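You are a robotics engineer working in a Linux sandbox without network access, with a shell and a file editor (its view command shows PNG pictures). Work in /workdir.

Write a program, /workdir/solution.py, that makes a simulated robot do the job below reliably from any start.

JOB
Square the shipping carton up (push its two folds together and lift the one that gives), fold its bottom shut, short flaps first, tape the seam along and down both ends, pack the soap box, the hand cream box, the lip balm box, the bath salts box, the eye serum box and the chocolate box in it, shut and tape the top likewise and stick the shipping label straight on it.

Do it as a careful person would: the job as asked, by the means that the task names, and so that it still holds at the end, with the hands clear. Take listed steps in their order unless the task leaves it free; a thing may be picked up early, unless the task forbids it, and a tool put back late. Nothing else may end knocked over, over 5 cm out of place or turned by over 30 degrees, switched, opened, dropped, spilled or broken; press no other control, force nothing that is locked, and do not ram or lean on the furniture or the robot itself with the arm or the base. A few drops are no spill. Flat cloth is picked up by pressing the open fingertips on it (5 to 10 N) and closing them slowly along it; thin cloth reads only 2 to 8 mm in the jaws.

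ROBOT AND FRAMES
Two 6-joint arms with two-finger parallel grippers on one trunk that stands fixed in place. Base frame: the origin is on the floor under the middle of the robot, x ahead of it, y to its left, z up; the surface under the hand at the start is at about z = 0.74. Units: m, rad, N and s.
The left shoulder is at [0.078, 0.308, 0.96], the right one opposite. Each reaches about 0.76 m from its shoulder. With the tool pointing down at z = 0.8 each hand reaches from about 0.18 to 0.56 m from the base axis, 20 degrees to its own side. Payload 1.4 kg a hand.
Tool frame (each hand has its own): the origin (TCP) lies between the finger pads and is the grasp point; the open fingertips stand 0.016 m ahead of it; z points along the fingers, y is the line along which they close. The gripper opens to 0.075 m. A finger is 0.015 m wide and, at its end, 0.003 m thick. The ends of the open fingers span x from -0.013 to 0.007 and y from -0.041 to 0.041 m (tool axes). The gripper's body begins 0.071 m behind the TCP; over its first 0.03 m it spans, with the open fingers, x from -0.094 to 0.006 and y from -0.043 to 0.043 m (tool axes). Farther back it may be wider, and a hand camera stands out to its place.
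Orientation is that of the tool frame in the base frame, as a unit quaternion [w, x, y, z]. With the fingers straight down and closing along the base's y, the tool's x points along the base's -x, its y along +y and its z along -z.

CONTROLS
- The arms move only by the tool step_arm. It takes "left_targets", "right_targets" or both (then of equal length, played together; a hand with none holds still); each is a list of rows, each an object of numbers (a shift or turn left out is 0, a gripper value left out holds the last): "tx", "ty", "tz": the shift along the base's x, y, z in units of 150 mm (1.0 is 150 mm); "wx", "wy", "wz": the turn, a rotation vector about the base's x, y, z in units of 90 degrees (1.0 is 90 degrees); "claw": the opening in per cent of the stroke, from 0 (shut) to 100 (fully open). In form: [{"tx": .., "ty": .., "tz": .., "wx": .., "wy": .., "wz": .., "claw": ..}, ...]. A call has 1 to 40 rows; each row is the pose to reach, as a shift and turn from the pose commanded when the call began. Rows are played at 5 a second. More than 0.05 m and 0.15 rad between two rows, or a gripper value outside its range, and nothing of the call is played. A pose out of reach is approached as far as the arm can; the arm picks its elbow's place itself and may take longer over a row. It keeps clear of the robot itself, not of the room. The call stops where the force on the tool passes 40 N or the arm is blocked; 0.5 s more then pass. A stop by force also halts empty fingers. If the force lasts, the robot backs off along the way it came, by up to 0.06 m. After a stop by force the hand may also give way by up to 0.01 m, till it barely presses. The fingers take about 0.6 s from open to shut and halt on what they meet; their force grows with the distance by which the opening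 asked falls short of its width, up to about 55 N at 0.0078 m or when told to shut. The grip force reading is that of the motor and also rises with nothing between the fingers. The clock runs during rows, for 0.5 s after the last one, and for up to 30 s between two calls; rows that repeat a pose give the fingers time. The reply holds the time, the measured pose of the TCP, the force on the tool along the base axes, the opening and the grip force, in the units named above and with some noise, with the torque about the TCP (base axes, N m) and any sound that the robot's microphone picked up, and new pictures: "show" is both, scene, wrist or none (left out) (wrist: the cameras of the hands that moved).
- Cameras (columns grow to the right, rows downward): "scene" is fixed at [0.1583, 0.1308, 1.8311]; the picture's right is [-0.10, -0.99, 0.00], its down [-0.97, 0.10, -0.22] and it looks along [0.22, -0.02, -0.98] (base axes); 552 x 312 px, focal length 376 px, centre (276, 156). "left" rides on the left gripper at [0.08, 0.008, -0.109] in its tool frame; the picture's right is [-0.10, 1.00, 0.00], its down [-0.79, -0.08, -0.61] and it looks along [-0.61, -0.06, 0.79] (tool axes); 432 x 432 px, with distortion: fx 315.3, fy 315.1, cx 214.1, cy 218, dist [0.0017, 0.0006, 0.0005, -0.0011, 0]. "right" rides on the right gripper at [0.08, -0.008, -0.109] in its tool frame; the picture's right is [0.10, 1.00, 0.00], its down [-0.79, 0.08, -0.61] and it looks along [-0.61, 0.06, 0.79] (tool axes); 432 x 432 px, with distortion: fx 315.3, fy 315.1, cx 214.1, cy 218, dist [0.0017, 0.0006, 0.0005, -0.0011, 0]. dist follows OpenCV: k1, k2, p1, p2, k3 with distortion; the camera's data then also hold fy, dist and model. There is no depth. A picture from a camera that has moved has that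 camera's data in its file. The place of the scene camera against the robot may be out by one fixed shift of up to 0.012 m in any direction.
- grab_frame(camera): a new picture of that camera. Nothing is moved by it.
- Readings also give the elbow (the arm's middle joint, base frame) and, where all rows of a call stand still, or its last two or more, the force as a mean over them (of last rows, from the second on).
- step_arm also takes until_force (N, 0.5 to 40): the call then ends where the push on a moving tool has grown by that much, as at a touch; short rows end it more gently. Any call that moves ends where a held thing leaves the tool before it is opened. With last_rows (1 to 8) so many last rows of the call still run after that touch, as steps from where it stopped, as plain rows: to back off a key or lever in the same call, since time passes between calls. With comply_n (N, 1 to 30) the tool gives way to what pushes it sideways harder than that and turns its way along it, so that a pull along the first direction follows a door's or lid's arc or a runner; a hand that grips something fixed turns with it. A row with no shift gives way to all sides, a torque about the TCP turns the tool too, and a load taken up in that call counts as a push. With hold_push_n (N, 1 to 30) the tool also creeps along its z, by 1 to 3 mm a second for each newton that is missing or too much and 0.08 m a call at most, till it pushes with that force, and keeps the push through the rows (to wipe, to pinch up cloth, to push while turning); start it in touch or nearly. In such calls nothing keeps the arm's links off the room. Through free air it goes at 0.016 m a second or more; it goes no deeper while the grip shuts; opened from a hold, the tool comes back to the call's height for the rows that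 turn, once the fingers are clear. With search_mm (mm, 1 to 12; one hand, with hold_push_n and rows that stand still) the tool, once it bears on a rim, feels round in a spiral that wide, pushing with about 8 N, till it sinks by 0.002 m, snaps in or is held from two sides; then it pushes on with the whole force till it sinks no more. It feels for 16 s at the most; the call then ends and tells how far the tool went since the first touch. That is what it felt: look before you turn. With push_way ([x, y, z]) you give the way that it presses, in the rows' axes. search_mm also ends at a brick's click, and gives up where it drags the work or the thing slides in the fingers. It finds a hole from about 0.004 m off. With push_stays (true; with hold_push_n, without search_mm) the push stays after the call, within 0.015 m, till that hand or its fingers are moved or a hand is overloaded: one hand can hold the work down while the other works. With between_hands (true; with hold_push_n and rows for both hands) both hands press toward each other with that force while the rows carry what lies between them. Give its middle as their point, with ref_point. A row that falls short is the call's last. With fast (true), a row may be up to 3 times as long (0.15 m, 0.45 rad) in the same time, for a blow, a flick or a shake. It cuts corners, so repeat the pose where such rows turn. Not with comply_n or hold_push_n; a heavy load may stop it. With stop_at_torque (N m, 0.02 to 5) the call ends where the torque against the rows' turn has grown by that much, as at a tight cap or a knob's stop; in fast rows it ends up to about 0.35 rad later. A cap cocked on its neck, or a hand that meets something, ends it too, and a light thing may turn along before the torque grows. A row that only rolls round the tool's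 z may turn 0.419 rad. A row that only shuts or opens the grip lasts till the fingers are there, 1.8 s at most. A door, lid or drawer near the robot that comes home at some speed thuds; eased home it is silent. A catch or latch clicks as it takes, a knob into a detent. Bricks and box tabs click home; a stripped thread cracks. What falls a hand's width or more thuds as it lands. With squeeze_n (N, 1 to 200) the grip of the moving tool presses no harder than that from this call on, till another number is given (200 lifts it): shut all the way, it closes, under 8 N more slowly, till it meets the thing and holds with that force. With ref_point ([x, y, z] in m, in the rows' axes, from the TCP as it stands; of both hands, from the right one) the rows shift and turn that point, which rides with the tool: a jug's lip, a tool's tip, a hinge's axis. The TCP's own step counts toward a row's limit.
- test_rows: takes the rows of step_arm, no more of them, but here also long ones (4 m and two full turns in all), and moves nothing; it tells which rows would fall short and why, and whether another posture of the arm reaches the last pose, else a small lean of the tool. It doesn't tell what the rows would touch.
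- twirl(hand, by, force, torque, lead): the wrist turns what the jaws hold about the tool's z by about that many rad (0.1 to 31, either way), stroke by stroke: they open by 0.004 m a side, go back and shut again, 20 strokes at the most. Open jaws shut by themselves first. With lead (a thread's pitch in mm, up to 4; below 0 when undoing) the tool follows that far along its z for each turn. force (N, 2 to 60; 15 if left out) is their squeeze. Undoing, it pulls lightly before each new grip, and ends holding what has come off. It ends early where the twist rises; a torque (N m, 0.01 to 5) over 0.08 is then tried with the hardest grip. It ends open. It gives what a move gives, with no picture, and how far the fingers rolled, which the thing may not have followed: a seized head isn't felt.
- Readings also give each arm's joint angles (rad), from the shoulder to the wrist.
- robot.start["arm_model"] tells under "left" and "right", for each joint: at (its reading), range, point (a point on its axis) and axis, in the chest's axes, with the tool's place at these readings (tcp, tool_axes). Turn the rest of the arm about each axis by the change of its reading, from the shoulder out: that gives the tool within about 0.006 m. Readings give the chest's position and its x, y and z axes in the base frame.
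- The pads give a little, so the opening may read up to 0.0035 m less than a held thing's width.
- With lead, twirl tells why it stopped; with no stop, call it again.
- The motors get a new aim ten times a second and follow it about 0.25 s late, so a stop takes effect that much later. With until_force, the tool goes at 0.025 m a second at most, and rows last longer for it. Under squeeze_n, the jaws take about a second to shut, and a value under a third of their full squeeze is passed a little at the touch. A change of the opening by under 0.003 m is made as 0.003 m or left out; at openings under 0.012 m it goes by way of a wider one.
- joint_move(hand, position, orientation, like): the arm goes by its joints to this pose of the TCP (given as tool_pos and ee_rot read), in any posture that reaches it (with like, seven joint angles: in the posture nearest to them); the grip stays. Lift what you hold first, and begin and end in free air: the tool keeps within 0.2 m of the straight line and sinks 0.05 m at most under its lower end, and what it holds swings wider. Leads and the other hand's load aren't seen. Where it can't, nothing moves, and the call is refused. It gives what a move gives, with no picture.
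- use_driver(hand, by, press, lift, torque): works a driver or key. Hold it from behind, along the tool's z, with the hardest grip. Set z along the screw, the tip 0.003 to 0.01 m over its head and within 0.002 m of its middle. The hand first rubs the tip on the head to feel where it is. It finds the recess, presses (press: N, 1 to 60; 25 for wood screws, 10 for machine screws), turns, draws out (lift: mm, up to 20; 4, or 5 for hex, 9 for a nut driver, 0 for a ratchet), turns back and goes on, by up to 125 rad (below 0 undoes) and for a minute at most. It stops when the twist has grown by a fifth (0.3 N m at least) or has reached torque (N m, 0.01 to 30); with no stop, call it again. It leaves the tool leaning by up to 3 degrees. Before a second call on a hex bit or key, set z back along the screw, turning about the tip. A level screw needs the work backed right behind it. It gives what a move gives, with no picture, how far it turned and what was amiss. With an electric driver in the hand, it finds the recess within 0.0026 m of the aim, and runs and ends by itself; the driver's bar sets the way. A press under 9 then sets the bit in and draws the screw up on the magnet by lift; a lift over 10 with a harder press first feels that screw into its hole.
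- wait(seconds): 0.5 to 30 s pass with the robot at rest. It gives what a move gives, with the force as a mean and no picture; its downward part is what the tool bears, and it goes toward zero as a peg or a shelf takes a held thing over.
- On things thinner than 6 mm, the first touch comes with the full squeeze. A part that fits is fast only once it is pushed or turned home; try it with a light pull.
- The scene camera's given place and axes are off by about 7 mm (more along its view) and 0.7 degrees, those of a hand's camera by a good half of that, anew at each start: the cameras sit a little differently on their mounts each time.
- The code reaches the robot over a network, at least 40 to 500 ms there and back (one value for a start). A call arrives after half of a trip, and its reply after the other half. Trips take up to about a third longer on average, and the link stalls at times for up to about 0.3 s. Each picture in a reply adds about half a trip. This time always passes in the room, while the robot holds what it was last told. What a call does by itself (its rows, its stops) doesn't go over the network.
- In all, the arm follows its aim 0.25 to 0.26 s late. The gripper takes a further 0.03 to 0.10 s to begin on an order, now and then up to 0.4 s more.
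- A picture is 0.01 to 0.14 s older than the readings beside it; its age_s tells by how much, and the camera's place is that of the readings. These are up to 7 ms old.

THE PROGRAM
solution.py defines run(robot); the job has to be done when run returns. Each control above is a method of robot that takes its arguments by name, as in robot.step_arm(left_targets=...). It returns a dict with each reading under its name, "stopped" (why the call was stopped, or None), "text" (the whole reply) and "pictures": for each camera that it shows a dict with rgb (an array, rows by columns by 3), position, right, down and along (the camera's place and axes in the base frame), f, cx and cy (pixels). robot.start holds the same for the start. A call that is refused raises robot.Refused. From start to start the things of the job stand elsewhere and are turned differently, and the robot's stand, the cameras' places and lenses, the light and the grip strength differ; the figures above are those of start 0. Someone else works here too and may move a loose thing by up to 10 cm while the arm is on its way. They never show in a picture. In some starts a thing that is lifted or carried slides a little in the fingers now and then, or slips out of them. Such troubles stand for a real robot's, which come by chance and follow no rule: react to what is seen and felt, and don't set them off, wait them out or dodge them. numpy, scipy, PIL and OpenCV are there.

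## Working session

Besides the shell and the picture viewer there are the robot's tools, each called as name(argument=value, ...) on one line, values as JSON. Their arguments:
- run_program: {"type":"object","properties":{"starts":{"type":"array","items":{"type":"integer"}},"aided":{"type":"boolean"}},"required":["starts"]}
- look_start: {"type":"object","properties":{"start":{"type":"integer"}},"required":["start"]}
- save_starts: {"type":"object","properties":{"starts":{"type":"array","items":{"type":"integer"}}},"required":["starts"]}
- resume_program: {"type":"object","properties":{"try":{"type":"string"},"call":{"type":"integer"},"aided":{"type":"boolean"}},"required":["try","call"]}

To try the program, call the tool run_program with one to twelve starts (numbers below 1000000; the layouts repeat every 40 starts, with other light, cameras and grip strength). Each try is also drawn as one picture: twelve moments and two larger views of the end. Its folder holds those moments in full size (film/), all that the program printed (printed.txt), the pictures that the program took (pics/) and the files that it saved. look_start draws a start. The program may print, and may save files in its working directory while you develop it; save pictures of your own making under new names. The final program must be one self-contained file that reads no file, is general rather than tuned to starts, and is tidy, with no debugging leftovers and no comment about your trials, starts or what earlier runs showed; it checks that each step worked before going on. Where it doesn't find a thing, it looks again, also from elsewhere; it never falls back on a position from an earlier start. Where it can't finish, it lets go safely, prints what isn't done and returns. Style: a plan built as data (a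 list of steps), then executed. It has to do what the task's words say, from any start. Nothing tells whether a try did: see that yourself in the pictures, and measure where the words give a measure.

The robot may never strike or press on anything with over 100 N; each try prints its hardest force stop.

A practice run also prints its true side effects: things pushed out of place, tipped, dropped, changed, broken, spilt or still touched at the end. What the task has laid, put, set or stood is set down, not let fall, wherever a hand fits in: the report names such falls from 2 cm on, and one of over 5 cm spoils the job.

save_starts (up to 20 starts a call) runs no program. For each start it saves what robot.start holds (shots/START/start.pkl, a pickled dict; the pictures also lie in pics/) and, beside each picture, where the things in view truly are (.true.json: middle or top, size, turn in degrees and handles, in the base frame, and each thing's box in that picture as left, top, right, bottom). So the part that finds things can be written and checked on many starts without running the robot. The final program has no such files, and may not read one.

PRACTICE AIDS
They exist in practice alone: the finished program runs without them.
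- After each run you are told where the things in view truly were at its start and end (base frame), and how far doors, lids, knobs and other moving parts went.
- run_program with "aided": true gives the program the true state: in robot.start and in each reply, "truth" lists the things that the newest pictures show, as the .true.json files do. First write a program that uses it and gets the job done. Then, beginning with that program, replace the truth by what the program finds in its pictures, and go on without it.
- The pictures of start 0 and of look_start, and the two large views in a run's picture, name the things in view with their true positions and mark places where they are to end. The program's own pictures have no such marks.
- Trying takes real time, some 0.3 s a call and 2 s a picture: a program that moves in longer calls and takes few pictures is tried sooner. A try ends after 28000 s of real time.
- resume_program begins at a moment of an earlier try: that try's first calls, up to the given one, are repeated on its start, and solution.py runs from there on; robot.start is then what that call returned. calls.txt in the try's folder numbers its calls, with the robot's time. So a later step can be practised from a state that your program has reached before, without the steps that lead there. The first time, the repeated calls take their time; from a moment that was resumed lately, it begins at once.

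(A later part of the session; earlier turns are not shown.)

```bash
cd /workdir; cat src/i_pack.py; cat src/z_dev.py
```

```text
# ---------------------------------------------------------------- packing

# Where each box goes: how far across and along the carton, and how high above its floor.  The ends take one layer only,
# since the short flaps dip in there.  The hand is nearly as long as the carton, hence the grasp's tilt and offset.
Berth = namedtuple("Berth", "across along level tilt offset play crosswise", defaults=[0.012, False])
BERTHS = {"soap box": Berth(0.032, 0.047, 0, 0, -0.014), "hand cream box": Berth(0.038, -0.051, 0, 8, 0.026),
          "lip balm box": Berth(0.043, -0.002, 0.03, 4, 0, 0.0035), "bath salts box": Berth(-0.033, -0.045, 0, 8, 0.02),
          "eye serum box": Berth(-0.042, 0.05, 0, 0, -0.016), "chocolate box": Berth(-0.019, 0, 0.032, 0, 0.02, 0.01, True)}
FLOOR = 2 * CARD_THICKNESS
HAND_OUTLINE = np.array([(x, side * y, z) for x, y, z in ((-0.094, 0.05, -0.08), (-0.045, 0.055, -0.1), (0.006, 0.05, -0.1),
                                                          (0.06, 0.02, -0.12), (0.11, 0.02, -0.135)) for side in (1, -1)])
SPREAD_CARTON = block((-0.08, -0.178, 0), (0.08, 0.178, 0))


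def box_grasp(tilt, offset):
    return Grasp(Ry(-tilt) @ DOWN, V(-offset, 0, 0.025), TABLE)


def packing_grasp(box):
    return box_grasp(*BERTHS[box.name][3:5])


def reaches(job, target):
    return job.rig.arms["left"].margin(target) > 0.03 and np.allclose(clear_of_shelf(target).R, target.R)


def grasp_for(job, box, place):
    """The grasp for packing if the arm reaches the box so, else the most upright one that it can take."""
    grasps = [packing_grasp(box)] + [box_grasp(tilt, np.clip(tilt / 60, -0.3, 0.25) * box.length)
                                     for tilt in sorted(range(-39, 49, 3), key=abs)]
    return next((grasp for grasp in grasps if all(reaches(job, grasp.lying(place, up)) for up in (0, 0.02))), grasps[-1])


def hand_room(job, grasp, place):
    """How far the hand that takes a box at this place is from the carton with its flaps spread."""
    target, carton = grasp.lying(place), job.carton.place if job.hinge == HINGE_TOP_UP else job.spot._replace(yaw=10)
    return gap(HAND_OUTLINE @ target.R.T + target.position, carton.carry(SPREAD_CARTON))


def free_place(job, box, held):
    """Where the box can lie within easy reach: on the known part of the table, or else on a box that is packed later."""
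    rest = [other for other in BOXES if other != box]
    solids = [job.boxes[other.name].carry(box_solid(other)) for other in rest]
    solids += [] if job.carton else [job.flat.carry(block((-0.124, -FOLD - 0.04, 0), (0.124, FOLD + 0.04, 0.01)))]
    rim = np.array([(x * (box.length / 2 + 0.005), y * (box.width / 2 + 0.02), 0) for x in (-1, -0.5, 0, 0.5, 1) for y in (-1, 0, 1)])
    wanted, (x0, x1, y1) = packing_grasp(box), job.bench

    def merit(place):
        if not reaches(job, held.lying(place)):
            return -9
        rooms = [hand_room(job, grasp, place) - 0.01 for grasp in (held, wanted)]
        rooms += [gap(place.carry(rim), solid) for solid in solids if not place.raised or solid[:, 2].max() > place.raised + 0.011]
        return (min(*rooms, 5 * min(rooms), 0.015) + 0.015 * reaches(job, wanted.lying(place, 0.04)) - 0.012 * bool(place.raised)
                - 0.02 * place.distance(Place(0.4, 0.38, 0)) - 0.00005 * abs(place.yaw))

    grid = itertools.product(np.arange(x0, x1, 0.015), np.arange(y1, 0.26, -0.015), (-20, 0, 20))
    tops = [job.boxes[other.name]._replace(raised=other.height) for other in rest
            if BOXES.index(other) > BOXES.index(box) and not job.boxes[other.name].raised]
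    return max([Place(*place) for place in grid] + tops, key=merit)


def is_inside(job, place):
    return job.hinge == HINGE_TOP_UP and place.distance(job.carton.place) < 0.1


def sees_box(job, box, views, region, levels):
    """Find the box in these views: flat at one of these levels, or else on its side or its end at the lowest."""
    side, end = box._replace(width=box.height, height=box.width), Box(box.name, box.width, box.height, box.length, box.colour)
    fits = []
    for shape, level in [(box, level) for level in levels] + [(side, min(levels)), (end, min(levels))]:
        fit = find_box(views, shape, region, level)
        if found(fit, 35) and (level == min(levels) or any(other.distance(Place(*fit.x)) < 0.065 and other.raised < level
                                                          for name, other in job.boxes.items() if name != box.name)):
            fits.append((fit.share + 0.1 * (not fits), shape, Place(*fit.x[:2], wrap(fit.x[2], 180), level)))
            if fits[0][0] > 1:
                break
    if fits:
        _, job.shapes[box.name], job.boxes[box.name] = max(fits)
    return bool(fits)


def sees_box_inside(job, box):
    """Look into the carton from above, and find both the carton and the box."""
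    views = []
    for x, y, roll in ((-0.09, 0, 45), (-0.04, 0.04, 60)):
        views += look(job.rig, left=(job.carton.place(x, y, 1.14), job.carton.place(z=0.8), roll))
        levels = sorted({FLOOR + level for level in (0, BERTHS[box.name].level or 0.03)}, reverse=BERTHS[box.name].level > 0)
        if sees_carton(job, views) and sees_box(job, box, views, around(job.carton.place, 0.11), levels):
            return is_inside(job, job.boxes[box.name])
    return False


def look_at_box(job, box):
    """Find the box anew; if it lies outside the carton, end with the open fingers over it."""
    rig = job.rig
    for _ in range(4):
        old = job.boxes[box.name]
        if not is_inside(job, old):
            rig.swing(left=backed(grasp_for(job, box, old).lying(old, 0.03), 0.12, STROKE))
            if sees_box(job, box, [rig.view("left")], around(old, 0.12), sorted({old.raised, 0}, reverse=True)):
                new = job.boxes[box.name]
                if new.distance(old) < 0.01 and abs(new.yaw - old.yaw) < 10:
                    return
                continue
        if job.hinge == HINGE_TOP_UP and sees_box_inside(job, box):
            return
        if not any(sees_box(job, box, views["left"][-3:], BOX_REGION, (0, 0.03)) for views in survey(job, ["left"])):
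            break
    raise Trouble(f"the {box.name} is not to be seen")


def topple(job, box):
    """Draw a fingertip over the top of a box that stands on its side or its end, so that it falls flat where there is room."""
    place, shape = job.boxes[box.name], job.shapes[box.name]
    inside, half = is_inside(job, place), shape.width / 2
    others = [job.boxes[other.name].carry(box_solid(other)) for other in BOXES if other != box]
    others += [] if inside else [(job.carton.place if job.carton else job.flat).carry(SPREAD_CARTON)]

    def room(way):
        landing = place.carry(block((-shape.length / 2, way * half, 0), (shape.length / 2, way * (half + shape.height), 0)))
        middle = job.carton.place if inside else Place(0.44, 0.38, 0)
        return min(0.01, *(gap(landing, other) for other in others)) - (0.5 if inside else 0.1) * math.dist(landing.mean(0), middle())

    def tipped(angle, force, up=0):
        top = V(0, way * half, TABLE + place.raised + up) + Rx(-way * angle) @ V(0, -way * 0.007, shape.height)
        return aim(place(*top), slant("left", 0, 15, 0), -force * UP, claw=0)

    way = max((1, -1), key=room)
    job.rig.swing(left=tipped(0, 0, 0.17 - shape.height))
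    job.rig.go("left", tipped(0, 0, 0.012), step=0.02)
    job.rig.settle(left=tipped(0, 0, 0.012))
    job.rig.go("left", tipped(0, 0), tipped(0, 2.5), tipped(20, 2), tipped(45, 1), tipped(55, 0, 0.02), step=0.005)
    job.rig.go("left", tipped(55, 0, 0.15), step=0.025)


def find_flat_box(job, box):
    for _ in range(3):
        look_at_box(job, box)
        if job.shapes[box.name] == box:
            return
        topple(job, box)
    raise Trouble(f"the {box.name} does not lie flat")


def holds_box(rig, box):
    return abs(rig.opening("left") + 0.0015 - box.width) < 0.005


def box_slippage(job, box):
    if not holds_box(job.rig, box):
        raise Trouble(f"the {box.name} slipped out")
    view = job.rig.view("left")
    return slippage(job, "left", job.held["left"], box_solid(box), view, view.showing_pale(box.colour))


def close_on_box(job, box, grasp, target, opening):
    rig = job.rig
    rig.move({"left": backed(target, 0.04, opening), "step": 0.02}, {"left": target}, step=0.008)
    rig.settle(left=target)
    rig.grip("left", 0, squeeze_n=25)
    if not holds_box(rig, box):
        rig.grip("left", opening, squeeze_n=200)
        raise Trouble(f"the {box.name} is not between the fingers")
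    job.held["left"] = grasp


def pick_box(job, box):
    place = job.boxes[box.name]
    grasp = grasp_for(job, box, place)
    close_on_box(job, box, grasp, grasp.lying(place), box.width + 0.02)
    job.rig.go("left", grasp.lying(place, 0.03))


def set_down(job, box, target, gape):
    rig, above = job.rig, target.shifted(0.012 * UP)
    rig.go("left", above)
    rig.settle(left=above)
    if not holds_box(rig, box):
        raise Trouble(f"the {box.name} slipped out")
    rig.go("left", rig.aims["left"].shifted(-0.016 * UP), step=0.005)
    rig.grip("left", box.width + gape, squeeze_n=200)
    del job.held["left"]


def put_aside(job, box):
    """Lay the box that is held at a free place."""
    rig, grasp = job.rig, job.held["left"]
    place = free_place(job, box, grasp)
    rise = max(TABLE + 0.075 + max(other.raised for other in (place, *job.boxes.values())) - rig.point("left")[2], 0)
    lifted = rig.aims["left"].shifted(rise * UP)
    rig.go("left", lifted, grasp.lying(place, lifted.position[2] - grasp.lying(place).position[2]), step=0.025)
    box_slippage(job, box)
    set_down(job, box, job.held["left"].lying(place), 0.016)
    job.boxes[box.name] = place
    rig.go("left", backed(rig.aims["left"], 0.06), step=0.02)


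def crowding(job):
    """The boxes that could not be picked up once the carton stands at its spot."""
    return [box for box in BOXES if hand_room(job, grasp_for(job, box, job.boxes[box.name]), job.boxes[box.name]) < 0.004]


def clear_spot(job):
    for box in crowding(job):
        if "left" not in job.held:
            find_flat_box(job, box)
            pick_box(job, box)
        put_aside(job, box)


def berth_of(job, box):
    berth, carton = BERTHS[box.name], job.carton.place
    return Place(*carton(berth.across, berth.along)[:2], carton.yaw - 90 * (not berth.crosswise), FLOOR + berth.level)


def way_in(job, box, grasp, place):
    """Aims that lead from over the carton to the box at this place in it.

    The fingers slant towards the wall, since they are thick at the root; the box touches down on its inner edge.
    """
    carton, crosswise = job.carton.place, BERTHS[box.name].crosswise
    across, along, _ = (place() - carton()) @ carton.axes
    edge = V(0, 0 if crosswise else -np.sign(across) * box.width / 2, 0)
    shaft = Place(*carton(across * crosswise, 0.2 * along)[:2], place.yaw)
    return [grasp.lying(shaft, up) for up in (0.165, place.raised + 0.095)] + [
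        grasp.aim(place(*edge) + (TABLE + up) * UP, place.axes @ Rx(-13 * np.sign(edge[1])), edge, weight=0) for up in (0.045, 0)]


def fetch(job, box):
    """Take the box as its berth needs, by way of a free place if it lies out of reach for that, and hold it over the carton."""
    rig, grasp = job.rig, packing_grasp(box)
    if "left" in job.held:
        put_aside(job, box)
    find_flat_box(job, box)
    place, berth = job.boxes[box.name], berth_of(job, box)
    if is_inside(job, place):
        over, *further, target = way_in(job, box, grasp, place._replace(yaw=berth.yaw + wrap(place.yaw - berth.yaw, 180)))
        rig.swing(left=over._replace(claw=box.width + 0.012))
        rig.go("left", *further, step=0.015)
        close_on_box(job, box, grasp, target, box.width + 0.012)
        rig.go("left", *further[::-1], over, step=0.015)
        return
    pick_box(job, box)
    if not np.allclose(job.held["left"].axes, grasp.axes):
        put_aside(job, box)
        find_flat_box(job, box)
        pick_box(job, box)
    rig.go("left", grasp.lying(job.boxes[box.name]._replace(raised=0.165)),
           grasp.lying(Place(*job.carton.place(0, 0.2)[:2], mix(berth.yaw, 0, 0.3), 0.17)), step=0.025)


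def pack(job, box):
    fetch(job, box)
    rig, place = job.rig, berth_of(job, box)
    rig.go("left", way_in(job, box, job.held["left"], place)[0], step=0.025)
    slip = box_slippage(job, box)
    if slip is not None and (slip > (0.009, 0.009, 10)).any():
        raise Trouble(f"the {box.name} sits askew in the fingers")
    over, *further, target = way_in(job, box, job.held["left"], place)
    job.boxes[box.name] = place
    rig.go("left", *further, step=0.015)
    set_down(job, box, target, 0.007)
    rig.move({"left": backed(target, 0.04)}, {"left": further[0], "step": 0.02}, {"left": over, "step": 0.025})


def is_packed(job, box):
    if not sees_box_inside(job, box) or job.shapes[box.name] != box:
        return False
    place, berth = job.boxes[box.name], berth_of(job, box)
    across, along, _ = (place() - berth()) @ job.carton.place.axes
    return abs(across) < 0.012 and abs(along) < BERTHS[box.name].play and abs(wrap(place.yaw - berth.yaw, 180)) < 12




# ================================================================ dev harness
import pickle as _pk, io as _io, zlib as _zl, base64 as _b64, traceback as _tb
np.set_printoptions(suppress=True, linewidth=200)
def T(*a):
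    with open("trace.txt", "a") as f: print(*a, file=f)
class _P(_pk.Pickler):
    def persistent_id(s, o):
        if isinstance(o, type) and globals().get(o.__name__) is o: return o.__name__
        if isinstance(o, Spy): return "SPY"
class _U(_pk.Unpickler):
    def persistent_load(s, n): return globals()[n]
def truth_line(tr, only=None):
    out = []; fl = []
    for t in tr or []:
        n = t["name"]
        if n.startswith("shipping carton") and "now" in t: w = n.split()[2:4]; fl.append(w[0][0].upper() + w[1][0] + f"{t['now']:g}")
        elif n == "shipping carton": out.append(f"C{t['centre']} y{t['yaw']:g} t{t['tilt']}")
        elif n == "shipping carton inside": out.append(f"in{t['top']}")
        elif only and any(k in n for k in only) and "centre" in t: out.append(f"{n.split()[-1 if 'box' not in n else 0]}{t['centre']} y{t.get('yaw')} t{t.get('tilt')}")
    return " ".join(out + sorted(fl))
class Spy:
    def __init__(s, robot): s.r = robot; s.start = robot.start; s.Refused = robot.Refused; s.n = 0; s.t = robot.start.get("t", 0); s.truth = None
    def __getattr__(s, name):
        def call(**k):
            try: rep = getattr(s.r, name)(**k)
            except s.Refused as e: T("REFUSED", str(e)[:200]); raise
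            s.n += 1; s.t = rep.get("t", s.t); s.truth = rep.get("truth")
            extra = [l[:140] for l in rep["text"].split("\n") if not l.startswith(("t:", "left_", "right_", "left joints", "right joints", "chest", "truth", "stops so far", "picture"))]
            if name == "grab_frame": T(f"[{s.n}] {k['camera']} t={s.t:.0f}", truth_line(s.truth, DEV.get("show")))
            elif extra: T(f"[{s.n}] NOTE", extra)
            with open("log.pkl", "ab") as f: _pk.dump(dict(n=s.n, call=name, **{a: v for a, v in rep.items() if a != "pictures"}), f)
            return rep
        return call
_play, _move, _locate, _fit_arms = Rig.play, Rig.move, locate, fit_arms
def play(s, paths, **o):
    r = _play(s, paths, **o); line = f"[{s.robot.n}] t={s.robot.t:.0f}"
    for h, path in paths.items():
        a = path[-1]; p, R = s.pose(h); give = max(np.degrees(np.linalg.norm(rotation_vector(s.arms[h].pose(s.arms[h].solve(t)[0])[1] @ t.R.T))) for t in path)
        line += f" | {h[0]} {(p + R @ a.ref).round(3)} e{((p + R @ a.ref - a.point) * 1000).round(0)} r{np.degrees(np.linalg.norm(rotation_vector(R @ a.R.T))):.0f} F{V(*s.reading[h + '_contact_force']).round(0)} op{s.opening(h) * 1000:.0f}" + (f" GIVE{give:.0f}" if give > 2 else "")
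    T(line.replace(". ", " ").replace(".]", "]"), r or "")
    return r
def move(s, *stages, **o):
    if not DEV.get("watching") or not DEV.get("since", 0) <= s.robot.n < DEV.get("until", 9999): return _move(s, *stages, **o)
    k = DEV.get("split", 99)
    for i in range(0, len(stages), k):
        r = _move(s, *stages[i:i + k], **o); s.robot.grab_frame(camera="scene")
        if r: return r
def locate(*a, **k):
    f = _locate(*a, **k); T("    fit", None if f.x is None else f.x.round(3), f"share {f.share:.2f} n {f.count}"); return f
def fit_arms(*a):
    f = _fit_arms(*a); T("    arms", f.x[:3].round(3), f"share {f.share:.2f} n {f.count}", np.degrees(f.x[3:9]).round(1), np.degrees(f.x[21:27]).round(1)); return f
Rig.play, Rig.move = play, move
_print = print
def print(*a, file=None):
    if file: return _print(*a, file=file)
    _print(*a); T("PRINT", *a)
_attempt, _slippage, _tape_shows = attempt, slippage, tape_shows
class Stop(BaseException): pass
def slippage(job, hand, grasp, solid, *a):
    old = job.held[hand]; r = _slippage(job, hand, grasp, solid, *a); g = job.held[hand]; p, R = job.rig.pose(hand); note = ""
    t = next((t for t in SPY.truth or [] if "gun" in t["name"] and "centre" in t), None)
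    if hand == "right" and t:
        true = (V(*t["centre"]) - p) @ R; seen = (V(0, 0, 0.003) - g.at) @ g.axes; note = f"true {(true * 1000).round(0)} seen {(seen * 1000).round(0)}"
        if DEV.get("guard") and np.abs(true - seen)[::2].max() > 0.008 and r is not None: job.held[hand] = old; note += " GUARD"; r = 0 * r
    T("    GRASP", hand, r if r is None else (r * (1000, 1000, 1)).round(1), note); return r
def tape_shows(*a):
    r = _tape_shows(*a); T("    TAPE", r.round(2)); return r
def attempt(job, step):
    k = next((i for i, s in enumerate(PLAN) if s is step), None)
    if k is not None and k >= DEV.get("stop", 99): raise Stop
    T(f"==== {k} {step.name}"); DEV["watching"] = k in DEV.get("watch", ())
    ok = _attempt(job, step)
    if ok and k is not None:
        job.rig.reading.pop("pictures", None); b = _io.BytesIO(); _P(b).dump((k + 1, SPY.n, job))
        with open(f"state_{k + 1}.txt", "w") as f: f.write(f"{SPY.n} {round(SPY.t, 2)} " + _b64.b64encode(_zl.compress(b.getvalue())).decode())
    return ok
def run(robot):
    global SPY
    SPY = Spy(robot); first = 0
    if DEV["states"]:
        loaded = [_U(_io.BytesIO(_zl.decompress(_b64.b64decode(b)))).load() for b in DEV["states"].values()]
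        first, SPY.n, job = min(loaded, key=lambda e: sum(np.abs(np.subtract(e[2].rig.reading[k], robot.start[k])).sum() for k in ("left_joint angles", "right_joint angles") if k in robot.start))
        for k, v in Job(SPY).__dict__.items(): job.__dict__.setdefault(k, v)
        for k, v in Rig(SPY).__dict__.items(): job.rig.__dict__.setdefault(k, v)
        if "hinge" in job.__dict__:
            job.carton = job.carton and job.carton._replace(hinge=min((HINGE_BOTTOM_UP, HINGE_TOP_UP), key=lambda h: abs(h - job.__dict__["hinge"]))); del job.__dict__["hinge"]
            job.held = {"right": job.grasp} if job.grasp else {}; job.bare = set(HANDS); job.parking = job.gun if first > 7 else None
            if job.carton: job.boxes = {b.name: job.boxes.get(b.name) or berth_of(job, b) for b in BOXES}
            first -= first > 7
    else: job = Job(SPY)
    first += DEV.get("shift", 0)
    if "at" in DEV:
        job.rig.reading.update(robot.start); SPY.n = DEV["at"]; job.rig.adrift = True
        for h in HANDS: job.rig.forget(h)
    if "before" in DEV: DEV["before"](job)
    try:
        if "at" in DEV: attempt(job, Step("withdraw", withdraw))
        rest = execute(job, first)
        if rest: print("FAILED", rest[0].name); attempt(job, Step("let go", let_go))
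        else: print("ok", SPY.n, round(SPY.t))
    except Stop: print("stopped", SPY.n, round(SPY.t))
    except Exception: T(_tb.format_exc()); print(_tb.format_exc()[-200:]); return
    if "after" in DEV: DEV["after"](job)
```

```bash
cd /workdir; cat src/f_fold.py
```

```text
# ---------------------------------------------------------------- making up the carton

FOLD = 0.185
LONG_FLAP_FOLDED = 40


def slant(hand, yaw, pitch, lean, roll=0):
    """Fingers pointing down, but ahead by pitch and towards the other hand by lean."""
    return Rz(yaw) @ Ry(-pitch) @ Rx(-SIDE[hand] * lean) @ Rz(SIDE[hand] * roll) @ DOWN


def both(pose, **extra):
    """A stage in which each hand has the aim pose(hand, side)."""
    return {hand: pose(hand, SIDE[hand]) for hand in HANDS} | extra


def shut(stage):
    return {hand: stage[hand]._replace(claw=0) for hand in HANDS if hand in stage}


def make_room(job, grip):
    """Nudge aside what lies so near a fold that a slanted finger would land on it."""
    flat, stages = job.flat, [{}, {"step": 0.008}, {"step": 0.006}, {}, {"step": 0.03}]
    things = {"left": [job.boxes[box.name].carry(box_solid(box)) for box in BOXES],
              "right": [job.gun.carry(GUN_ROLL), job.gun.carry(GUN_HANDLE)]}
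    for hand, room in (("left", 0.054), ("right", 0.04)):
        side, R = SIDE[hand], slant(hand, flat.yaw, 18, -12)
        lane = flat.carry(block((grip - 0.018, side * FOLD, 0), (grip + 0.03, side * (FOLD + room - 0.003), 0)))
        if min(gap(lane, thing) for thing in things[hand]) < 0:
            for stage, (y, z) in zip(stages, ((-0.008, 0.78), (-0.008, 0.757), (room, 0.755), (0.01, 0.757), (0.01, 0.83))):
                stage[hand] = aim(flat(grip, side * (FOLD + y), z), R)
    if stages[0]:
        job.rig.swing(**{hand: target.shifted(0.07 * UP) for hand, target in shut(stages[0]).items()})
        job.rig.move(*stages, step=0.02)


def folding_spot(job):
    return job.spot if job.parking else job.spot._replace(y=max(job.spot.y, job.gun.y + 0.215))


def grip_line(flat):
    """How far beyond the walls' middle the folds are pushed, to keep the nearer hand off the shelf."""
    return np.clip(0.31 - min(flat(0, FOLD)[0], flat(0, -FOLD)[0]), -0.015, 0.025)


def fold_axes(hand, yaw, risen=0):
    """The tool's axes at a fold: with the carton flat, and once the fold has risen fully."""
    pitch, lean = mix(V(15, 35) if hand == "left" else V(20, 6), V(10, 45), risen)
    return slant(hand, yaw, pitch, lean)


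def fold_strain(job, flat):
    """Above 1 where an arm has to stretch too straight for a fold, or to lean too far from the shelf."""
    strains = []
    for hand, arm in job.rig.arms.items():
        target = aim(flat(grip_line(flat), SIDE[hand] * FOLD, TABLE), fold_axes(hand, flat.yaw))
        lean = math.degrees(np.linalg.norm(rotation_vector(clear_of_shelf(target).R @ target.R.T)))
        strains += [lean / 9, (1.2 - arm.joints(target.position, target.R)[2]) / 0.4]
    return max(strains)


def on_folds(flat, grip, heights, force=0, down=(0, 0), out=0, **extra):
    tips = {hand: flat(grip, SIDE[hand] * (FOLD + 0.002 + out), z) for hand, z in zip(HANDS, heights)}
    way = unit(tips["right"] - tips["left"])
    return both(lambda hand, side: aim(tips[hand], fold_axes(hand, flat.yaw), side * force * way - down[side < 0] * UP), **extra)


def reach_folds(job):
    """Set the fingertips down beside the folds.  Returns the heights at which they meet the table."""
    rig, flat, grip = job.rig, job.flat, grip_line(job.flat)
    make_room(job, grip)
    rig.swing(**shut(on_folds(flat, grip, (0.85, 0.85), out=0.011)))
    rig.move(on_folds(flat, grip, (0.76, 0.76), out=0.011, step=0.025), on_folds(flat, grip, (0.73, 0.73), out=0.011, step=0.005))
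    floor = V(*(rig.point(hand)[2] for hand in HANDS))
    if floor.max() > TABLE + 0.01:
        raise Trouble("a finger did not get down to the table")
    return floor


def lies_open(job):
    return job.carton and not job.guesses and job.carton.skew > -70


def shift_flat(job):
    """Slide the flat carton, between the fingertips, to where both hands reach its folds with ease."""
    if lies_open(job):
        return
    job.carton, job.guesses = None, []
    look_at_flat(job)
    if fold_strain(job, job.flat) > 1:
        rig, flat, grip = job.rig, job.flat, grip_line(job.flat)
        way = [flat.towards(Place(0.44, flat.y, 0), share) for share in np.arange(0, 1.01, 0.1)]
        last = next((k + 1 for k, place in enumerate(way) if fold_strain(job, place) < 0.4), len(way))
        *way, end = way[:last + 1]
        low = reach_folds(job) + 0.003
        rig.move(on_folds(flat, grip, low, out=0.011), *(on_folds(place, grip, low, 7) for place in (*way, end, end)),
                 on_folds(end, grip, low), on_folds(end, grip, low + 0.01, out=0.008), on_folds(end, grip, low + 0.12, step=0.03))
        look_at_flat(job)


def open_sleeve(job):
    """Push the folds together, lift the one that gives, open the sleeve past square and lay it on its long wall."""
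    rig, flat, grip, goal = job.rig, job.flat, grip_line(job.flat), Place(0.425, folding_spot(job).y, 0)
    floor = reach_folds(job)
    expect_sleeve(job, goal)

    def push(force, lift, down, **extra):
        return on_folds(flat, grip, floor + (lift, 0.001), force, (down, 1), **extra)

    def opened(front, end, force, step=0.015, out=0, up=0):
        """The front wall and the right end wall rise by these angles from the corner that stays on the table."""
        share = ramp(max(front + end, 2 * end), 35, 150)
        corner = Place(*flat(grip, -0.035)[:2], flat.yaw).towards(Place(*goal(grip, -0.112)[:2], 0), share)
        left = corner(0, 0.2215 * cosd(front) + out, floor[0] + 0.2215 * sind(front) + up)
        right = corner(0, -0.151 * cosd(end) - out, floor[1] + 0.149 * sind(end) + up / 3)
        way = force * unit(right - left)
        return {"left": aim(left, fold_axes("left", corner.yaw, share), way),
                "right": aim(right, fold_axes("right", corner.yaw, share), -way), "step": step}

    rig.move(push(0, 0.003, 0, out=0.011), push(3, 0.002, 0), push(3, 0, 5, hold=2))
    rig.move(push(21, 0, 3, hold=2), push(21, 0.022, 0, step=0.006, hold=2), opened(11, 4, 21, 0.008),
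             opened(11, 12, 15, 0.008), opened(10, 25, 11, 0.008), opened(15, 42, 7))
    if np.linalg.norm(rig.point("left") - rig.point("right")) > 0.345:
        rig.move(opened(10, 25, 11), opened(5, 4, 11), push(7, 0.002, 0), push(0, 0.003, 0, out=0.008))
        job.carton, job.guesses = None, []
        raise Trouble("the carton does not give")
    rig.move(opened(27, 58, 5), opened(38, 78, 5), opened(42, 93, 6), opened(42, 93, 8))
    rig.wait(10)
    rig.move(opened(42, 93, 5), opened(30, 90, 3), opened(18, 87, 1), opened(7, 86, 0, out=0.006),
             opened(7, 86, 0, out=0.03), opened(7, 86, 0, 0.03, out=0.05, up=0.22))


def expect_sleeve(job, place):
    job.carton = Carton(place, 0, (0, 0, 0, 0), 1)
    job.guesses = [job.carton._replace(skew=skew) for skew in (0, -20, -40, -60)]


def push_past_square(job):
    """Right a sleeve that lies askew: push its right end wall over, while the left fingertip keeps it from sliding."""
    rig, place, skew = job.rig, job.carton.place, job.carton.skew
    corner = Place(*place(0, -HALF_LENGTH - HALF_WIDTH * sind(skew))[:2], place.yaw)
    expect_sleeve(job, Place(*corner(0, HALF_LENGTH)[:2], place.yaw))

    def pushed(angle, force=0, out=0, up=0, **extra):
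        rise, face = V(0, -cosd(angle), sind(angle)), V(0, sind(angle), cosd(angle))
        left = corner(0, 2 * HALF_LENGTH + CARD_THICKNESS + out, TABLE + 0.006 + up)
        right = corner(*(0.13 * rise - CARD_THICKNESS * face + V(0, -out, TABLE + CARD_THICKNESS + up / 2)))
        return {"left": aim(left, slant("left", place.yaw, 10, 52), force * place.axes @ V(0, -face[1], 0)),
                "right": aim(right, slant("right", place.yaw, 10, 45), force * place.axes @ face), **extra}

    rig.swing(**shut(pushed(90 + skew, out=0.04, up=0.22)))
    rig.move(pushed(90 + skew, out=0.02, up=0.02, step=0.025), pushed(90 + skew, out=0.012), pushed(90 + skew, 2),
             *(pushed(angle, 4) for angle in np.linspace(90 + skew, 120, 5)))
    rig.wait(10)
    rig.move(pushed(120, 1), pushed(105), pushed(90, step=0.006), pushed(90, out=0.02), pushed(90, out=0.05, up=0.22, step=0.03))


def square_up(job):
    (push_past_square if lies_open(job) else open_sleeve)(job)


def is_square(job):
    look_at_carton(job)
    return abs(job.carton.skew) < 12


def flap_pinch(job, place, hand, side, roll, lean, rise=90, bend=None):
    """A pinch on the far or the near long flap, with the carton's open end risen so far from the level."""
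    half, skew = (HINGE_BOTTOM_UP + FLAP - TABLE) / 2, job.carton.skew
    body = place.axes @ Ry(rise - 90)
    flap = Ry(-side * job.carton.flaps[side < 0:][2] if bend is None else bend)
    middle = place(z=TABLE + half * sind(rise) + (HALF_WIDTH + CARD_THICKNESS) * cosd(rise))
    hinge = side * (HALF_WIDTH + 0.002) * Rz(skew)[:, 0] + (job.hinge - TABLE - half) * UP
    return aim(middle + body @ (hinge + flap @ V(0, 0, 0.056)), body @ flap @ slant(hand, 0, 0, lean, roll), ref=ZERO)


def backed(target, by, claw=None):
    return target.shifted(-by * target.R[:, 2])._replace(claw=claw)


def carry_by_flap(job, ways, path):
    """Take the pinch that suits the arms best, and follow path(way) with it."""
    rig = job.rig
    way = max(ways, key=lambda way: min(rig.arms[way[0]].margin(backed(target, 0.02)) for target in path(way)))
    hand, (first, *further) = way[0], path(way)
    rig.swing(**{other: rig.home(other) for other in HANDS} | {hand: backed(first, 0.065, STROKE)})
    rig.go(hand, first, step=0.02)
    rig.move({hand: further[0]._replace(claw=0), "hold": 4})
    if rig.opening(hand) < 0.0008:
        raise Trouble("the flap is not between the fingers")
    rig.go(hand, *further[1:], step=0.015)
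    rig.grip(hand, 0.04)
    rig.go(hand, backed(further[-1], 0.07), step=0.02)


def stand_up(job):
    """Pinch the upper bottom flap of the lying sleeve, and tip the sleeve up by it."""
    place, goal = job.carton.place, folding_spot(job)

    def path(way):
        bent = flap_pinch(job, place, *way, 0, 30)
        return [bent.shifted(-0.016 * UP), bent] + [
            flap_pinch(job, place.towards(goal, ramp(rise, 25, 90)), *way, rise, 5).shifted(lift * UP)
            for rise, lift in ((25, 0.02), (40, 0.035), (60, 0.035), (75, 0.03), (90, 0.025), (90, 0.01), (90, 0.001))]

    if job.carton.lying:
        job.guesses = [job.carton._replace(place=goal, lying=0), job.carton]
        carry_by_flap(job, itertools.product(HANDS, [1], [-90], (25, 35)), path)
    else:
        haul(job, goal)


def is_at(job, goal):
    return job.carton.place.distance(goal) < 0.015 and abs(job.carton.place.yaw - goal.yaw) < 5


def haul(job, goal):
    """Slide the standing carton to the goal by one of its upright long flaps."""
    def path(way):
        return [flap_pinch(job, place.towards(goal, share), *way).shifted(lift * UP)
                for share, lift in ((0, 0), (0, 0), (0.1, 0.003), (0.5, 0.003), (0.9, 0.003), (1, 0))]

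    place, sides = job.carton.place, [side for side, lean in zip((1, -1), job.carton.flaps[2:]) if lean < 30]
    if sides and not is_at(job, goal):
        job.guesses = [job.carton._replace(place=goal), job.carton]
        carry_by_flap(job, itertools.product(HANDS, sides, (-90, 90), (5, 25)), path)


def keep_at_spot(job):
    """Haul the carton back if it has got far from where it is worked at."""
    goal = folding_spot(job)
    if job.carton.place.distance(goal) > 0.035 or abs(job.carton.place.yaw - goal.yaw) > 12:
        haul(job, goal)
        look_at_carton(job)


def ready_to_fold(job):
    look_at_carton(job)
    return not job.carton.lying and is_at(job, folding_spot(job))


def fold_short_flaps(job):
    """Fold both short flaps in well past level and hold them there, so that they stay about level."""
    keep_at_spot(job)
    expect_flaps(job, (85, 85) + job.carton.flaps[2:])
    rig, place = job.rig, job.carton.place

    def pressed(angle, force, out=0, up=0, **extra):
        def pose(hand, side):
            rise, face = V(0, -side * sind(angle), cosd(angle)), V(0, side * cosd(angle), sind(angle))
            point = place(*(V(0, side * HALF_LENGTH, job.hinge + up) + 0.052 * rise + (0.008 + out) * face))
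            R = slant(hand, place.yaw, 25 - 0.08 * max(angle, 0), np.interp(angle, (0, 90, 135), (45, 35, 27)))
            return aim(point, R, -force * place.axes @ (face if angle > 0 else V(0, side, 0)))
        return both(pose, **extra)

    if min(job.carton.flaps[:2]) < -15:
        outside = both(lambda hand, side: pressed(-80, 0, 0.015)[hand].shifted(0.03 * side * place.axes[:, 1]))
        rig.swing(**shut(both(lambda hand, side: outside[hand].shifted(0.09 * UP))))
        rig.move(outside | {"step": 0.02}, pressed(-80, 0, 0.015), pressed(-70, 8, hold=2), pressed(-50, 8), pressed(-25, 6))
    else:
        rig.swing(**shut(pressed(0, 0, 0.07, 0.03)))
        rig.move(pressed(0, 0, 0.02, step=0.03), pressed(0, 0))
    rig.move(*(pressed(angle, 6) for angle in (0, 30, 60, 90, 115, 135)))
    rig.wait(12)
    depth = job.hinge - max(rig.point(hand)[2] for hand in HANDS)
    rig.move(*(pressed(angle, 0) for angle in (110, 80, 50, 20)), pressed(0, 0, 0.05, 0.05), step=0.02)
    look_at_carton(job)
    if depth < 0.03:
        raise Trouble("a short flap did not go far enough down")


def fold_long_flaps(job):
    """Crease the near flap and then the far one; each time the other hand keeps the carton from sliding.

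    On its way down a long flap catches on the short flaps' edges, and slides over them under a steady push.
    """
    keep_at_spot(job)
    expect_flaps(job, (85, 85, 50, 50))
    job.bare = set(HANDS)
    rig, place, hinge, more = job.rig, job.carton.place, job.hinge, job.failures

    def flap(hand, angle, force, out, up, aside):
        side = SIDE[hand]
        rise, face = V(-side * sind(angle), 0, cosd(angle)), V(side * cosd(angle), 0, sind(angle))
        point = V(side * HALF_WIDTH, side * aside, hinge + up) + (0.005 + out) * face
        if hand == "left":
            return aim(place(*point + 0.052 * rise), slant(hand, place.yaw, 14 + 60 * aside, 52, -25), -force * place.axes @ face)
        lever, pitch, lean = (np.interp(angle, (0, 55, 90), values) for values in ((0.057, 0.053, 0.048), (45, 42, 33), (35, 32, 22)))
        return aim(place(*point + lever * rise), slant(hand, place.yaw, pitch, lean, 10), -force * place.axes @ face)

    def flaps(far, near, far_force=0, near_force=0, out=0, up=0, aside=0, **extra):
        return {"left": flap("left", far, far_force, out, up, aside), "right": flap("right", near, near_force, out, up, aside), **extra}

    def wall(across=0, out=0, up=0):
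        return aim(place(-HALF_WIDTH - 0.008 - out, 0, hinge + up - 0.02), slant("right", place.yaw, 38, 32, 55),
                   place.axes @ V(across, 0, 0))

    def hooked(angle, force=0, out=0, **extra):
        """The flat of the left fingers lies across the far flap's edge, so that it cannot slip over it."""
        share, rise, face = ramp(angle, 40, 62), Ry(-angle) @ UP, Ry(-max(angle, 48)) @ V(1, 0, 0)
        point = place(*(V(HALF_WIDTH, mix(-0.022, -0.012, share), hinge) + mix(FLAP, 0.057, share) * rise + (0.005 + out) * face))
        R = slant("left", place.yaw, np.interp(angle, (30, 90), (35, 12)), 45, -90)
        return {"left": aim(point, R, -force * place.axes @ face, mix(V(-0.005, -0.01, -0.024), TIP, share)),
                "right": wall(force * face[0]), **extra}

    def is_past_the_catch():
        return (rig.point("left") - rig.point("right")) @ place.axes[:, 0] < 0.101

    clear = {"left": hooked(0, 0, 0.03)["left"].shifted(V(0, 0.12, 0.04)), "right": wall(0, 0.03, 0.1)}
    if job.carton.flaps[3] < LONG_FLAP_FOLDED:
        rig.swing(**shut(flaps(0, 0, out=0.025, up=0.05, aside=0.17)))
        rig.move(flaps(0, 0, out=0.03, up=0.012, aside=0.12, step=0.03), flaps(0, 0, out=0.03, up=0.012, step=0.025),
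                 flaps(0, 0, out=0.005), flaps(3, 3, 5, 5), flaps(15, 18, 7, 7), flaps(20, 30, 7.5, 7.5))
        for force in np.arange(8.5, 13, 0.4):
            rig.move(flaps(20, 42, 7.5, force, hold=4))
            if is_past_the_catch():
                rig.move(flaps(20, 55, 5.5, 10, hold=2), flaps(18, 70, 3.5, 10), flaps(15, 88, 0.5, 11))
                rig.wait(5)
                rig.move(flaps(12, 88), flaps(10, 60), step=0.015)
                break
        rig.move(flaps(0, 35, out=0.02))
    else:
        rig.swing(**shut(clear))
    if job.carton.flaps[2] < LONG_FLAP_FOLDED:
        rig.move(hooked(0, 0, 0.02, right=wall(0, 0.02, 0.05)), {"right": wall(0, 0.015)}, hooked(0), step=0.015)
        rig.move(hooked(10, 7), hooked(28, 8), hooked(42, 9 + more, hold=10), hooked(52, 11 + more, hold=3),
                 hooked(62, 11 + more, hold=2), hooked(75, 10), hooked(88, 12), may_stop=True)
        rig.wait(5)
        rig.move(hooked(88), hooked(65, right=wall(0, 0.015)), hooked(45, 0, 0.015, right=wall(0, 0.02, 0.03)))
    rig.move(clear, step=0.03)


def long_flaps_folded(job):
    look_at_carton(job)
    return min(job.carton.flaps[2:]) > LONG_FLAP_FOLDED
```

```bash
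cd /workdir; cat src/h_turn.py src/j_label.py; cat dev/ed.py; cat dev/s.sh
```

```text
# ---------------------------------------------------------------- turning the carton over

PIVOT_OFF_MIDDLE = 0.0185


def turn_over(job):
    """Two quarter turns about the length: the open left fingers turn one end, the right fingertip is the pivot."""
    if is_top_up(job):
        return
    rig, half = job.rig, HALF_LENGTH + CARD_THICKNESS

    def pose(place, z, turn, force=0, out=0, **extra):
        way = place.axes[:, 1]
        R = place.axes @ Ry(turn - 232) @ Rx(-128) @ Rz(90) @ DOWN
        return {"left": aim(place(0, half + out, z), R, -force * way, V(0.007, 0, 0.016), 0.05),
                "right": aim(place(0, -half - 0.002 - out, z), slant("right", place.yaw, 20, 45), force * way, claw=0), **extra}

    carton, middle, last = job.carton, job.spot._replace(yaw=6), job.spot._replace(yaw=10)
    first = Place(*carton.place(PIVOT_OFF_MIDDLE * carton.lying)[:2], carton.place.yaw)
    quarters = [(first, middle, (0.845, 0.895, 0.8185)), (first if carton.lying else middle, last, (0.8185, 0.872, 0.811))]
    job.guesses = [Carton(last, 0, (0, 0, 0, 0), 0, HINGE_TOP_UP), carton,
                   carton._replace(place=Place(*middle(PIVOT_OFF_MIDDLE)[:2], middle.yaw), lying=-1)]
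    rig.swing(**pose(first, 0.92, 0, out=0.06))
    for start, end, heights in quarters[abs(carton.lying):]:
        low, high, down = heights
        rig.move(pose(start, low, 0, out=0.02, step=0.03), pose(start, low, 0), pose(start, low, 0, 8, hold=2),
                 pose(start, low + 0.02, 0, 8),
                 *(pose(start.towards(end, share), z, 90 * share, 8, step=0.02) for share, z in
                   ((0.15, high - 0.01), (0.35, high), (0.55, high), (0.8, high - 0.02), (1, down + 0.015))),
                 pose(end, down - 0.004, 90, 8, step=0.005), pose(end, down - 0.002, 90), pose(end, down, 90, out=0.02))
    rig.move(pose(last, 0.93, 62, out=0.07), step=0.03)


def is_top_up(job):
    look_at_carton(job)
    return job.hinge == HINGE_TOP_UP


def spread_short_flaps(job):
    """Bend the short top flaps outwards, so that a hand fits into the carton."""
    keep_at_spot(job)
    expect_flaps(job, (-66, -66, 0, 0))
    rig, place = job.rig, job.carton.place

    def pressed(angle, force, out=0, up=0, **extra):
        def pose(hand, side):
            rise, face = V(0, side * sind(angle), cosd(angle)), V(0, -side * cosd(angle), sind(angle))
            point = place(*(V(0, side * HALF_LENGTH, job.hinge + up) + 0.052 * rise + (0.004 + out) * face))
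            return aim(point, slant(hand, place.yaw, 15, np.interp(angle, (60, 115), (14, 22))), -force * place.axes @ face)
        return both(pose, **extra)

    rig.swing(**shut(pressed(0, 0, 0.025, 0.06)))
    rig.move(pressed(0, 0, 0.02, step=0.02), pressed(0, 0),
             *(pressed(angle, force) for angle, force in ((10, 4), (30, 5), (60, 6), (90, 6), (115, 6))))
    rig.wait(8)
    rig.move(pressed(115, 0), pressed(90, 0), pressed(60, 0), pressed(40, 0, 0.005), pressed(30, 0, 0.01, 0.04), step=0.015)


def short_flaps_spread(job):
    look_at_carton(job)
    return max(job.carton.flaps[:2]) < -45




# ---------------------------------------------------------------- the label

LABEL_HALF, PINCH_DEPTH, LAYING_TILT = 0.057, 0.016, 35
Hold = namedtuple("Hold", "depth aside twist slope")


def label_pinch(place, tilt, x, z, claw=None, y=0):
    """The right fingers point along the label, down by tilt, and close across its thickness."""
    return aim(place(x, y, z), place.axes @ Ry(tilt - 90) @ Rz(-90) @ DOWN, claw=claw)


def label_place(job):
    return job.carton.place._replace(yaw=job.carton.place.yaw + 90)


def look_at_label(job):
    views, old = [], job.label
    for back, aside, height in ((0.14, 0.03, 0.27), (0.2, -0.05, 0.33), (0.16, 0.1, 0.4)):
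        target = old(z=LABEL_LEVEL)
        views += look(job.rig, right=(target + V(-back, aside, height), target))
        fit = find_label(views, around(old, 0.2))
        if found(fit, 60):
            job.label = Place(*fit.x)
            return
    raise Trouble("the label is not to be seen")


def take_label(job):
    """Lift the end that stands out from the feeder on one finger, held as flat as the arm allows, pinch it and peel."""
    look_at_carton(job)
    look_at_label(job)
    rig, place = job.rig, job.label

    def gape(tilt):
        return min(0.007 + (PINCH_DEPTH * sind(tilt) + 0.008) / cosd(tilt), STROKE)

    def under(tilt, lift=0, ahead=0, up=0, share=1):
        """The lower finger has come this far past touching the label's end, with this share of the gape left."""
        off = share * gape(tilt) / 2 + lift
        x, z = PINCH_DEPTH * cosd(tilt) + off * sind(tilt), off * cosd(tilt) - PINCH_DEPTH * sind(tilt)
        return label_pinch(place, tilt, x + ahead - LABEL_HALF, z + up + LABEL_LEVEL, share * gape(tilt))

    def fits(tilt):
        target, half = under(tilt, -0.007), max(gape(tilt) / 2 + 0.02, 0.043)
        corners = block((-0.094, -half, -0.071), (0.006, half, -0.1)) @ target.R.T + target.position
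        return rig.arms["right"].margin(target) > 0.03 and not ((corners[:, 0] < 0.183) & (corners[:, 2] < 0.892)).any()

    tilt = next(filter(fits, range(44, 70, 3)), 70)
    below = under(tilt, -0.007)
    rig.swing(right=backed(below, 0.08, below.claw))
    rig.go("right", backed(below, 0.025))
    rig.settle(right=backed(below, 0.025))
    rig.go("right", below, under(tilt, 0.003), under(tilt, 0.003, 0.003, 0.012), step=0.005)
    rig.move({"right": under(tilt, 0.003, 0.005, 0.018, 0.4), "hold": 1}, {"right": under(tilt, 0.003, 0.006, 0.024, 0), "hold": 4})
    rig.go("right", under(tilt, 0, 0.014, 0.055, 0), under(tilt, 0, 0.02, 0.16, 0))


def holds_label(job):
    """Bring the label over the carton, and see with the left camera how it lies in the fingers."""
    rig, place = job.rig, label_place(job)
    target, middle = label_pinch(place, LAYING_TILT, 0.02, job.hinge + 0.105), place(0.02, 0, job.hinge + 0.03)
    rig.swing(right=target)
    tip, views = rig.point("right"), []

    def solids(x):
        depth, aside, twist, slope = x
        return (LABEL + V(LABEL_HALF - depth, aside, 0))[None] @ (place.axes @ Ry(slope) @ Rz(twist)).T + tip

    usual = V(PINCH_DEPTH, 0, 0, LAYING_TILT + 12)
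    for eye in (V(-0.06, 0.17, 0.25), V(-0.1, 0.2, 0.22)):
        views += look(rig, left=(middle + eye, middle, -50))
        fit = locate(views, [paper_image(view) for view in views], solids, [usual], (0.004, 0.004, 3, 0), (0.01, 0.01, 10, 5))
        if found(fit, 50, 0.5):
            job.held["right"] = Hold(*fit.x)
            return True
    return False


def on_label(job, x, up, force=0, gape=0.048, **extra):
    """The left fingertips stand side by side on the label."""
    R = slant("left", job.carton.place.yaw, 0, 35, -90)
    return {"left": aim(label_place(job)(x, 0, job.hinge + 0.004 + up), R, -force * UP, claw=gape), **extra}


def lay_label(job):
    """Set the label's free end on the carton, lay the rest down, and draw the finger out while the left hand holds it."""
    rig, hold = job.rig, job.held["right"]
    place, free = label_place(job), 2 * LABEL_HALF - hold.depth
    place = place._replace(yaw=place.yaw - hold.twist)

    def held(slope, up=0, back=0):
        return label_pinch(place, LAYING_TILT, LABEL_HALF - free * cosd(slope) - back,
                           job.hinge + 0.002 + free * sind(slope) + up, y=-hold.aside)

    rig.go("right", held(hold.slope, 0.015))
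    rig.settle(right=held(hold.slope, 0.015))
    rig.go("right", *(held(slope) for slope in np.linspace(hold.slope, 7, 5)), step=0.006)
    rig.swing(**on_label(job, 0.06, 0.07))
    rig.move(on_label(job, 0.025, 0.02), on_label(job, 0.025, 0, step=0.006), on_label(job, 0.025, 0, 8, hold=2))
    rig.grip("right", 0.014)
    del job.held["right"]
    rig.move({"right": held(7, 0, 0.03), "step": 0.005}, {"right": held(7, 0.08, 0.12), "step": 0.02})
    rig.move(on_label(job, 0.025, 0), on_label(job, 0.025, 0.025))


def press_label(job):
    """Press the label all over, dab by dab: a wipe would drag the carton along."""
    job.rig.swing(**on_label(job, 0.025, 0.03), right=job.rig.home("right"))
    for gape, way in ((0.052, -1), (0.018, 1)):
        job.rig.move(*(on_label(job, way * x, up, force, gape, hold=int(force > 0)) for x in np.linspace(-0.049, 0.049, 8)
                       for up, force in ((0.008, 0), (0, 0), (0, 7), (0.008, 0))))
    job.rig.move(on_label(job, 0.08, 0.08), step=0.025)


def is_labelled(job):
    views, place = look_at_carton(job), label_place(job)
    solid = LABEL[None] + (job.hinge + CARD_THICKNESS) * UP
    fit = locate(views, [paper_image(view) for view in views], lambda x: Place(*x).carry(solid), [place[:3]], (0.008, 0.008, 4), (0.02, 0.02, 10))
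    return found(fit, 60) and Place(*fit.x).distance(place) < 0.03 and abs(fit.x[2] - place.yaw) < 6


def stand_clear(job):
    job.rig.swing(**{hand: job.rig.home(hand) for hand in HANDS})
def sub(p,*pairs):
    p='/workdir/'+p; s=open(p).read()
    for a,b in pairs:
        assert a in s,(p,a)
        s=s.replace(a,b)
    open(p,'w').write(s)
def cut(p,a,b,new):
    p='/workdir/'+p; s=open(p).read(); i=s.index(a); j=s.index(b,i) if b else len(s); open(p,'w').write(s[:i]+new+s[j:])
#!/bin/bash
# s.sh RUN_START FROMSTEP [count]: compact trace from a step on
r=${1%_*}; st=${1#*_}; d=/workdir/runs/$(printf %03d $r)_start$st
sed 's/label\[[^]]*\] y[-0-9.]* t0//; s/feeder\[[^]]*\] y[-0-9.]* t0//; s/ in\[[^]]*\]//; s/ [BLR]w[89][0-9.]*//g; s/ op0//g; s/ op75//g; s/ r[01] / /g; s/  */ /g; s/\[ /[/g; s/ \]/]/g' $d/trace.txt | ( [ -z "$B" ] && sed 's/ [FLRB]b[-0-9.]*//g' || sed 's/ [FLRB]t[-0-9.]*//g' ) | ( [ -z "$X" ] && sed -E 's/ (soap|hand|lip|bath|eye|chocolate)\[[^]]*\] y[-0-9.]* t[0-9]*//g' || cat ) | ( [ -z "$F" ] && grep -v "^ fit" || cat ) | awk -v k="$2" '$1=="====" && $2==k {on=1} on' | cut -c1-${W:-190} | tail -n +${4:-1} | head -${3:-40}
```

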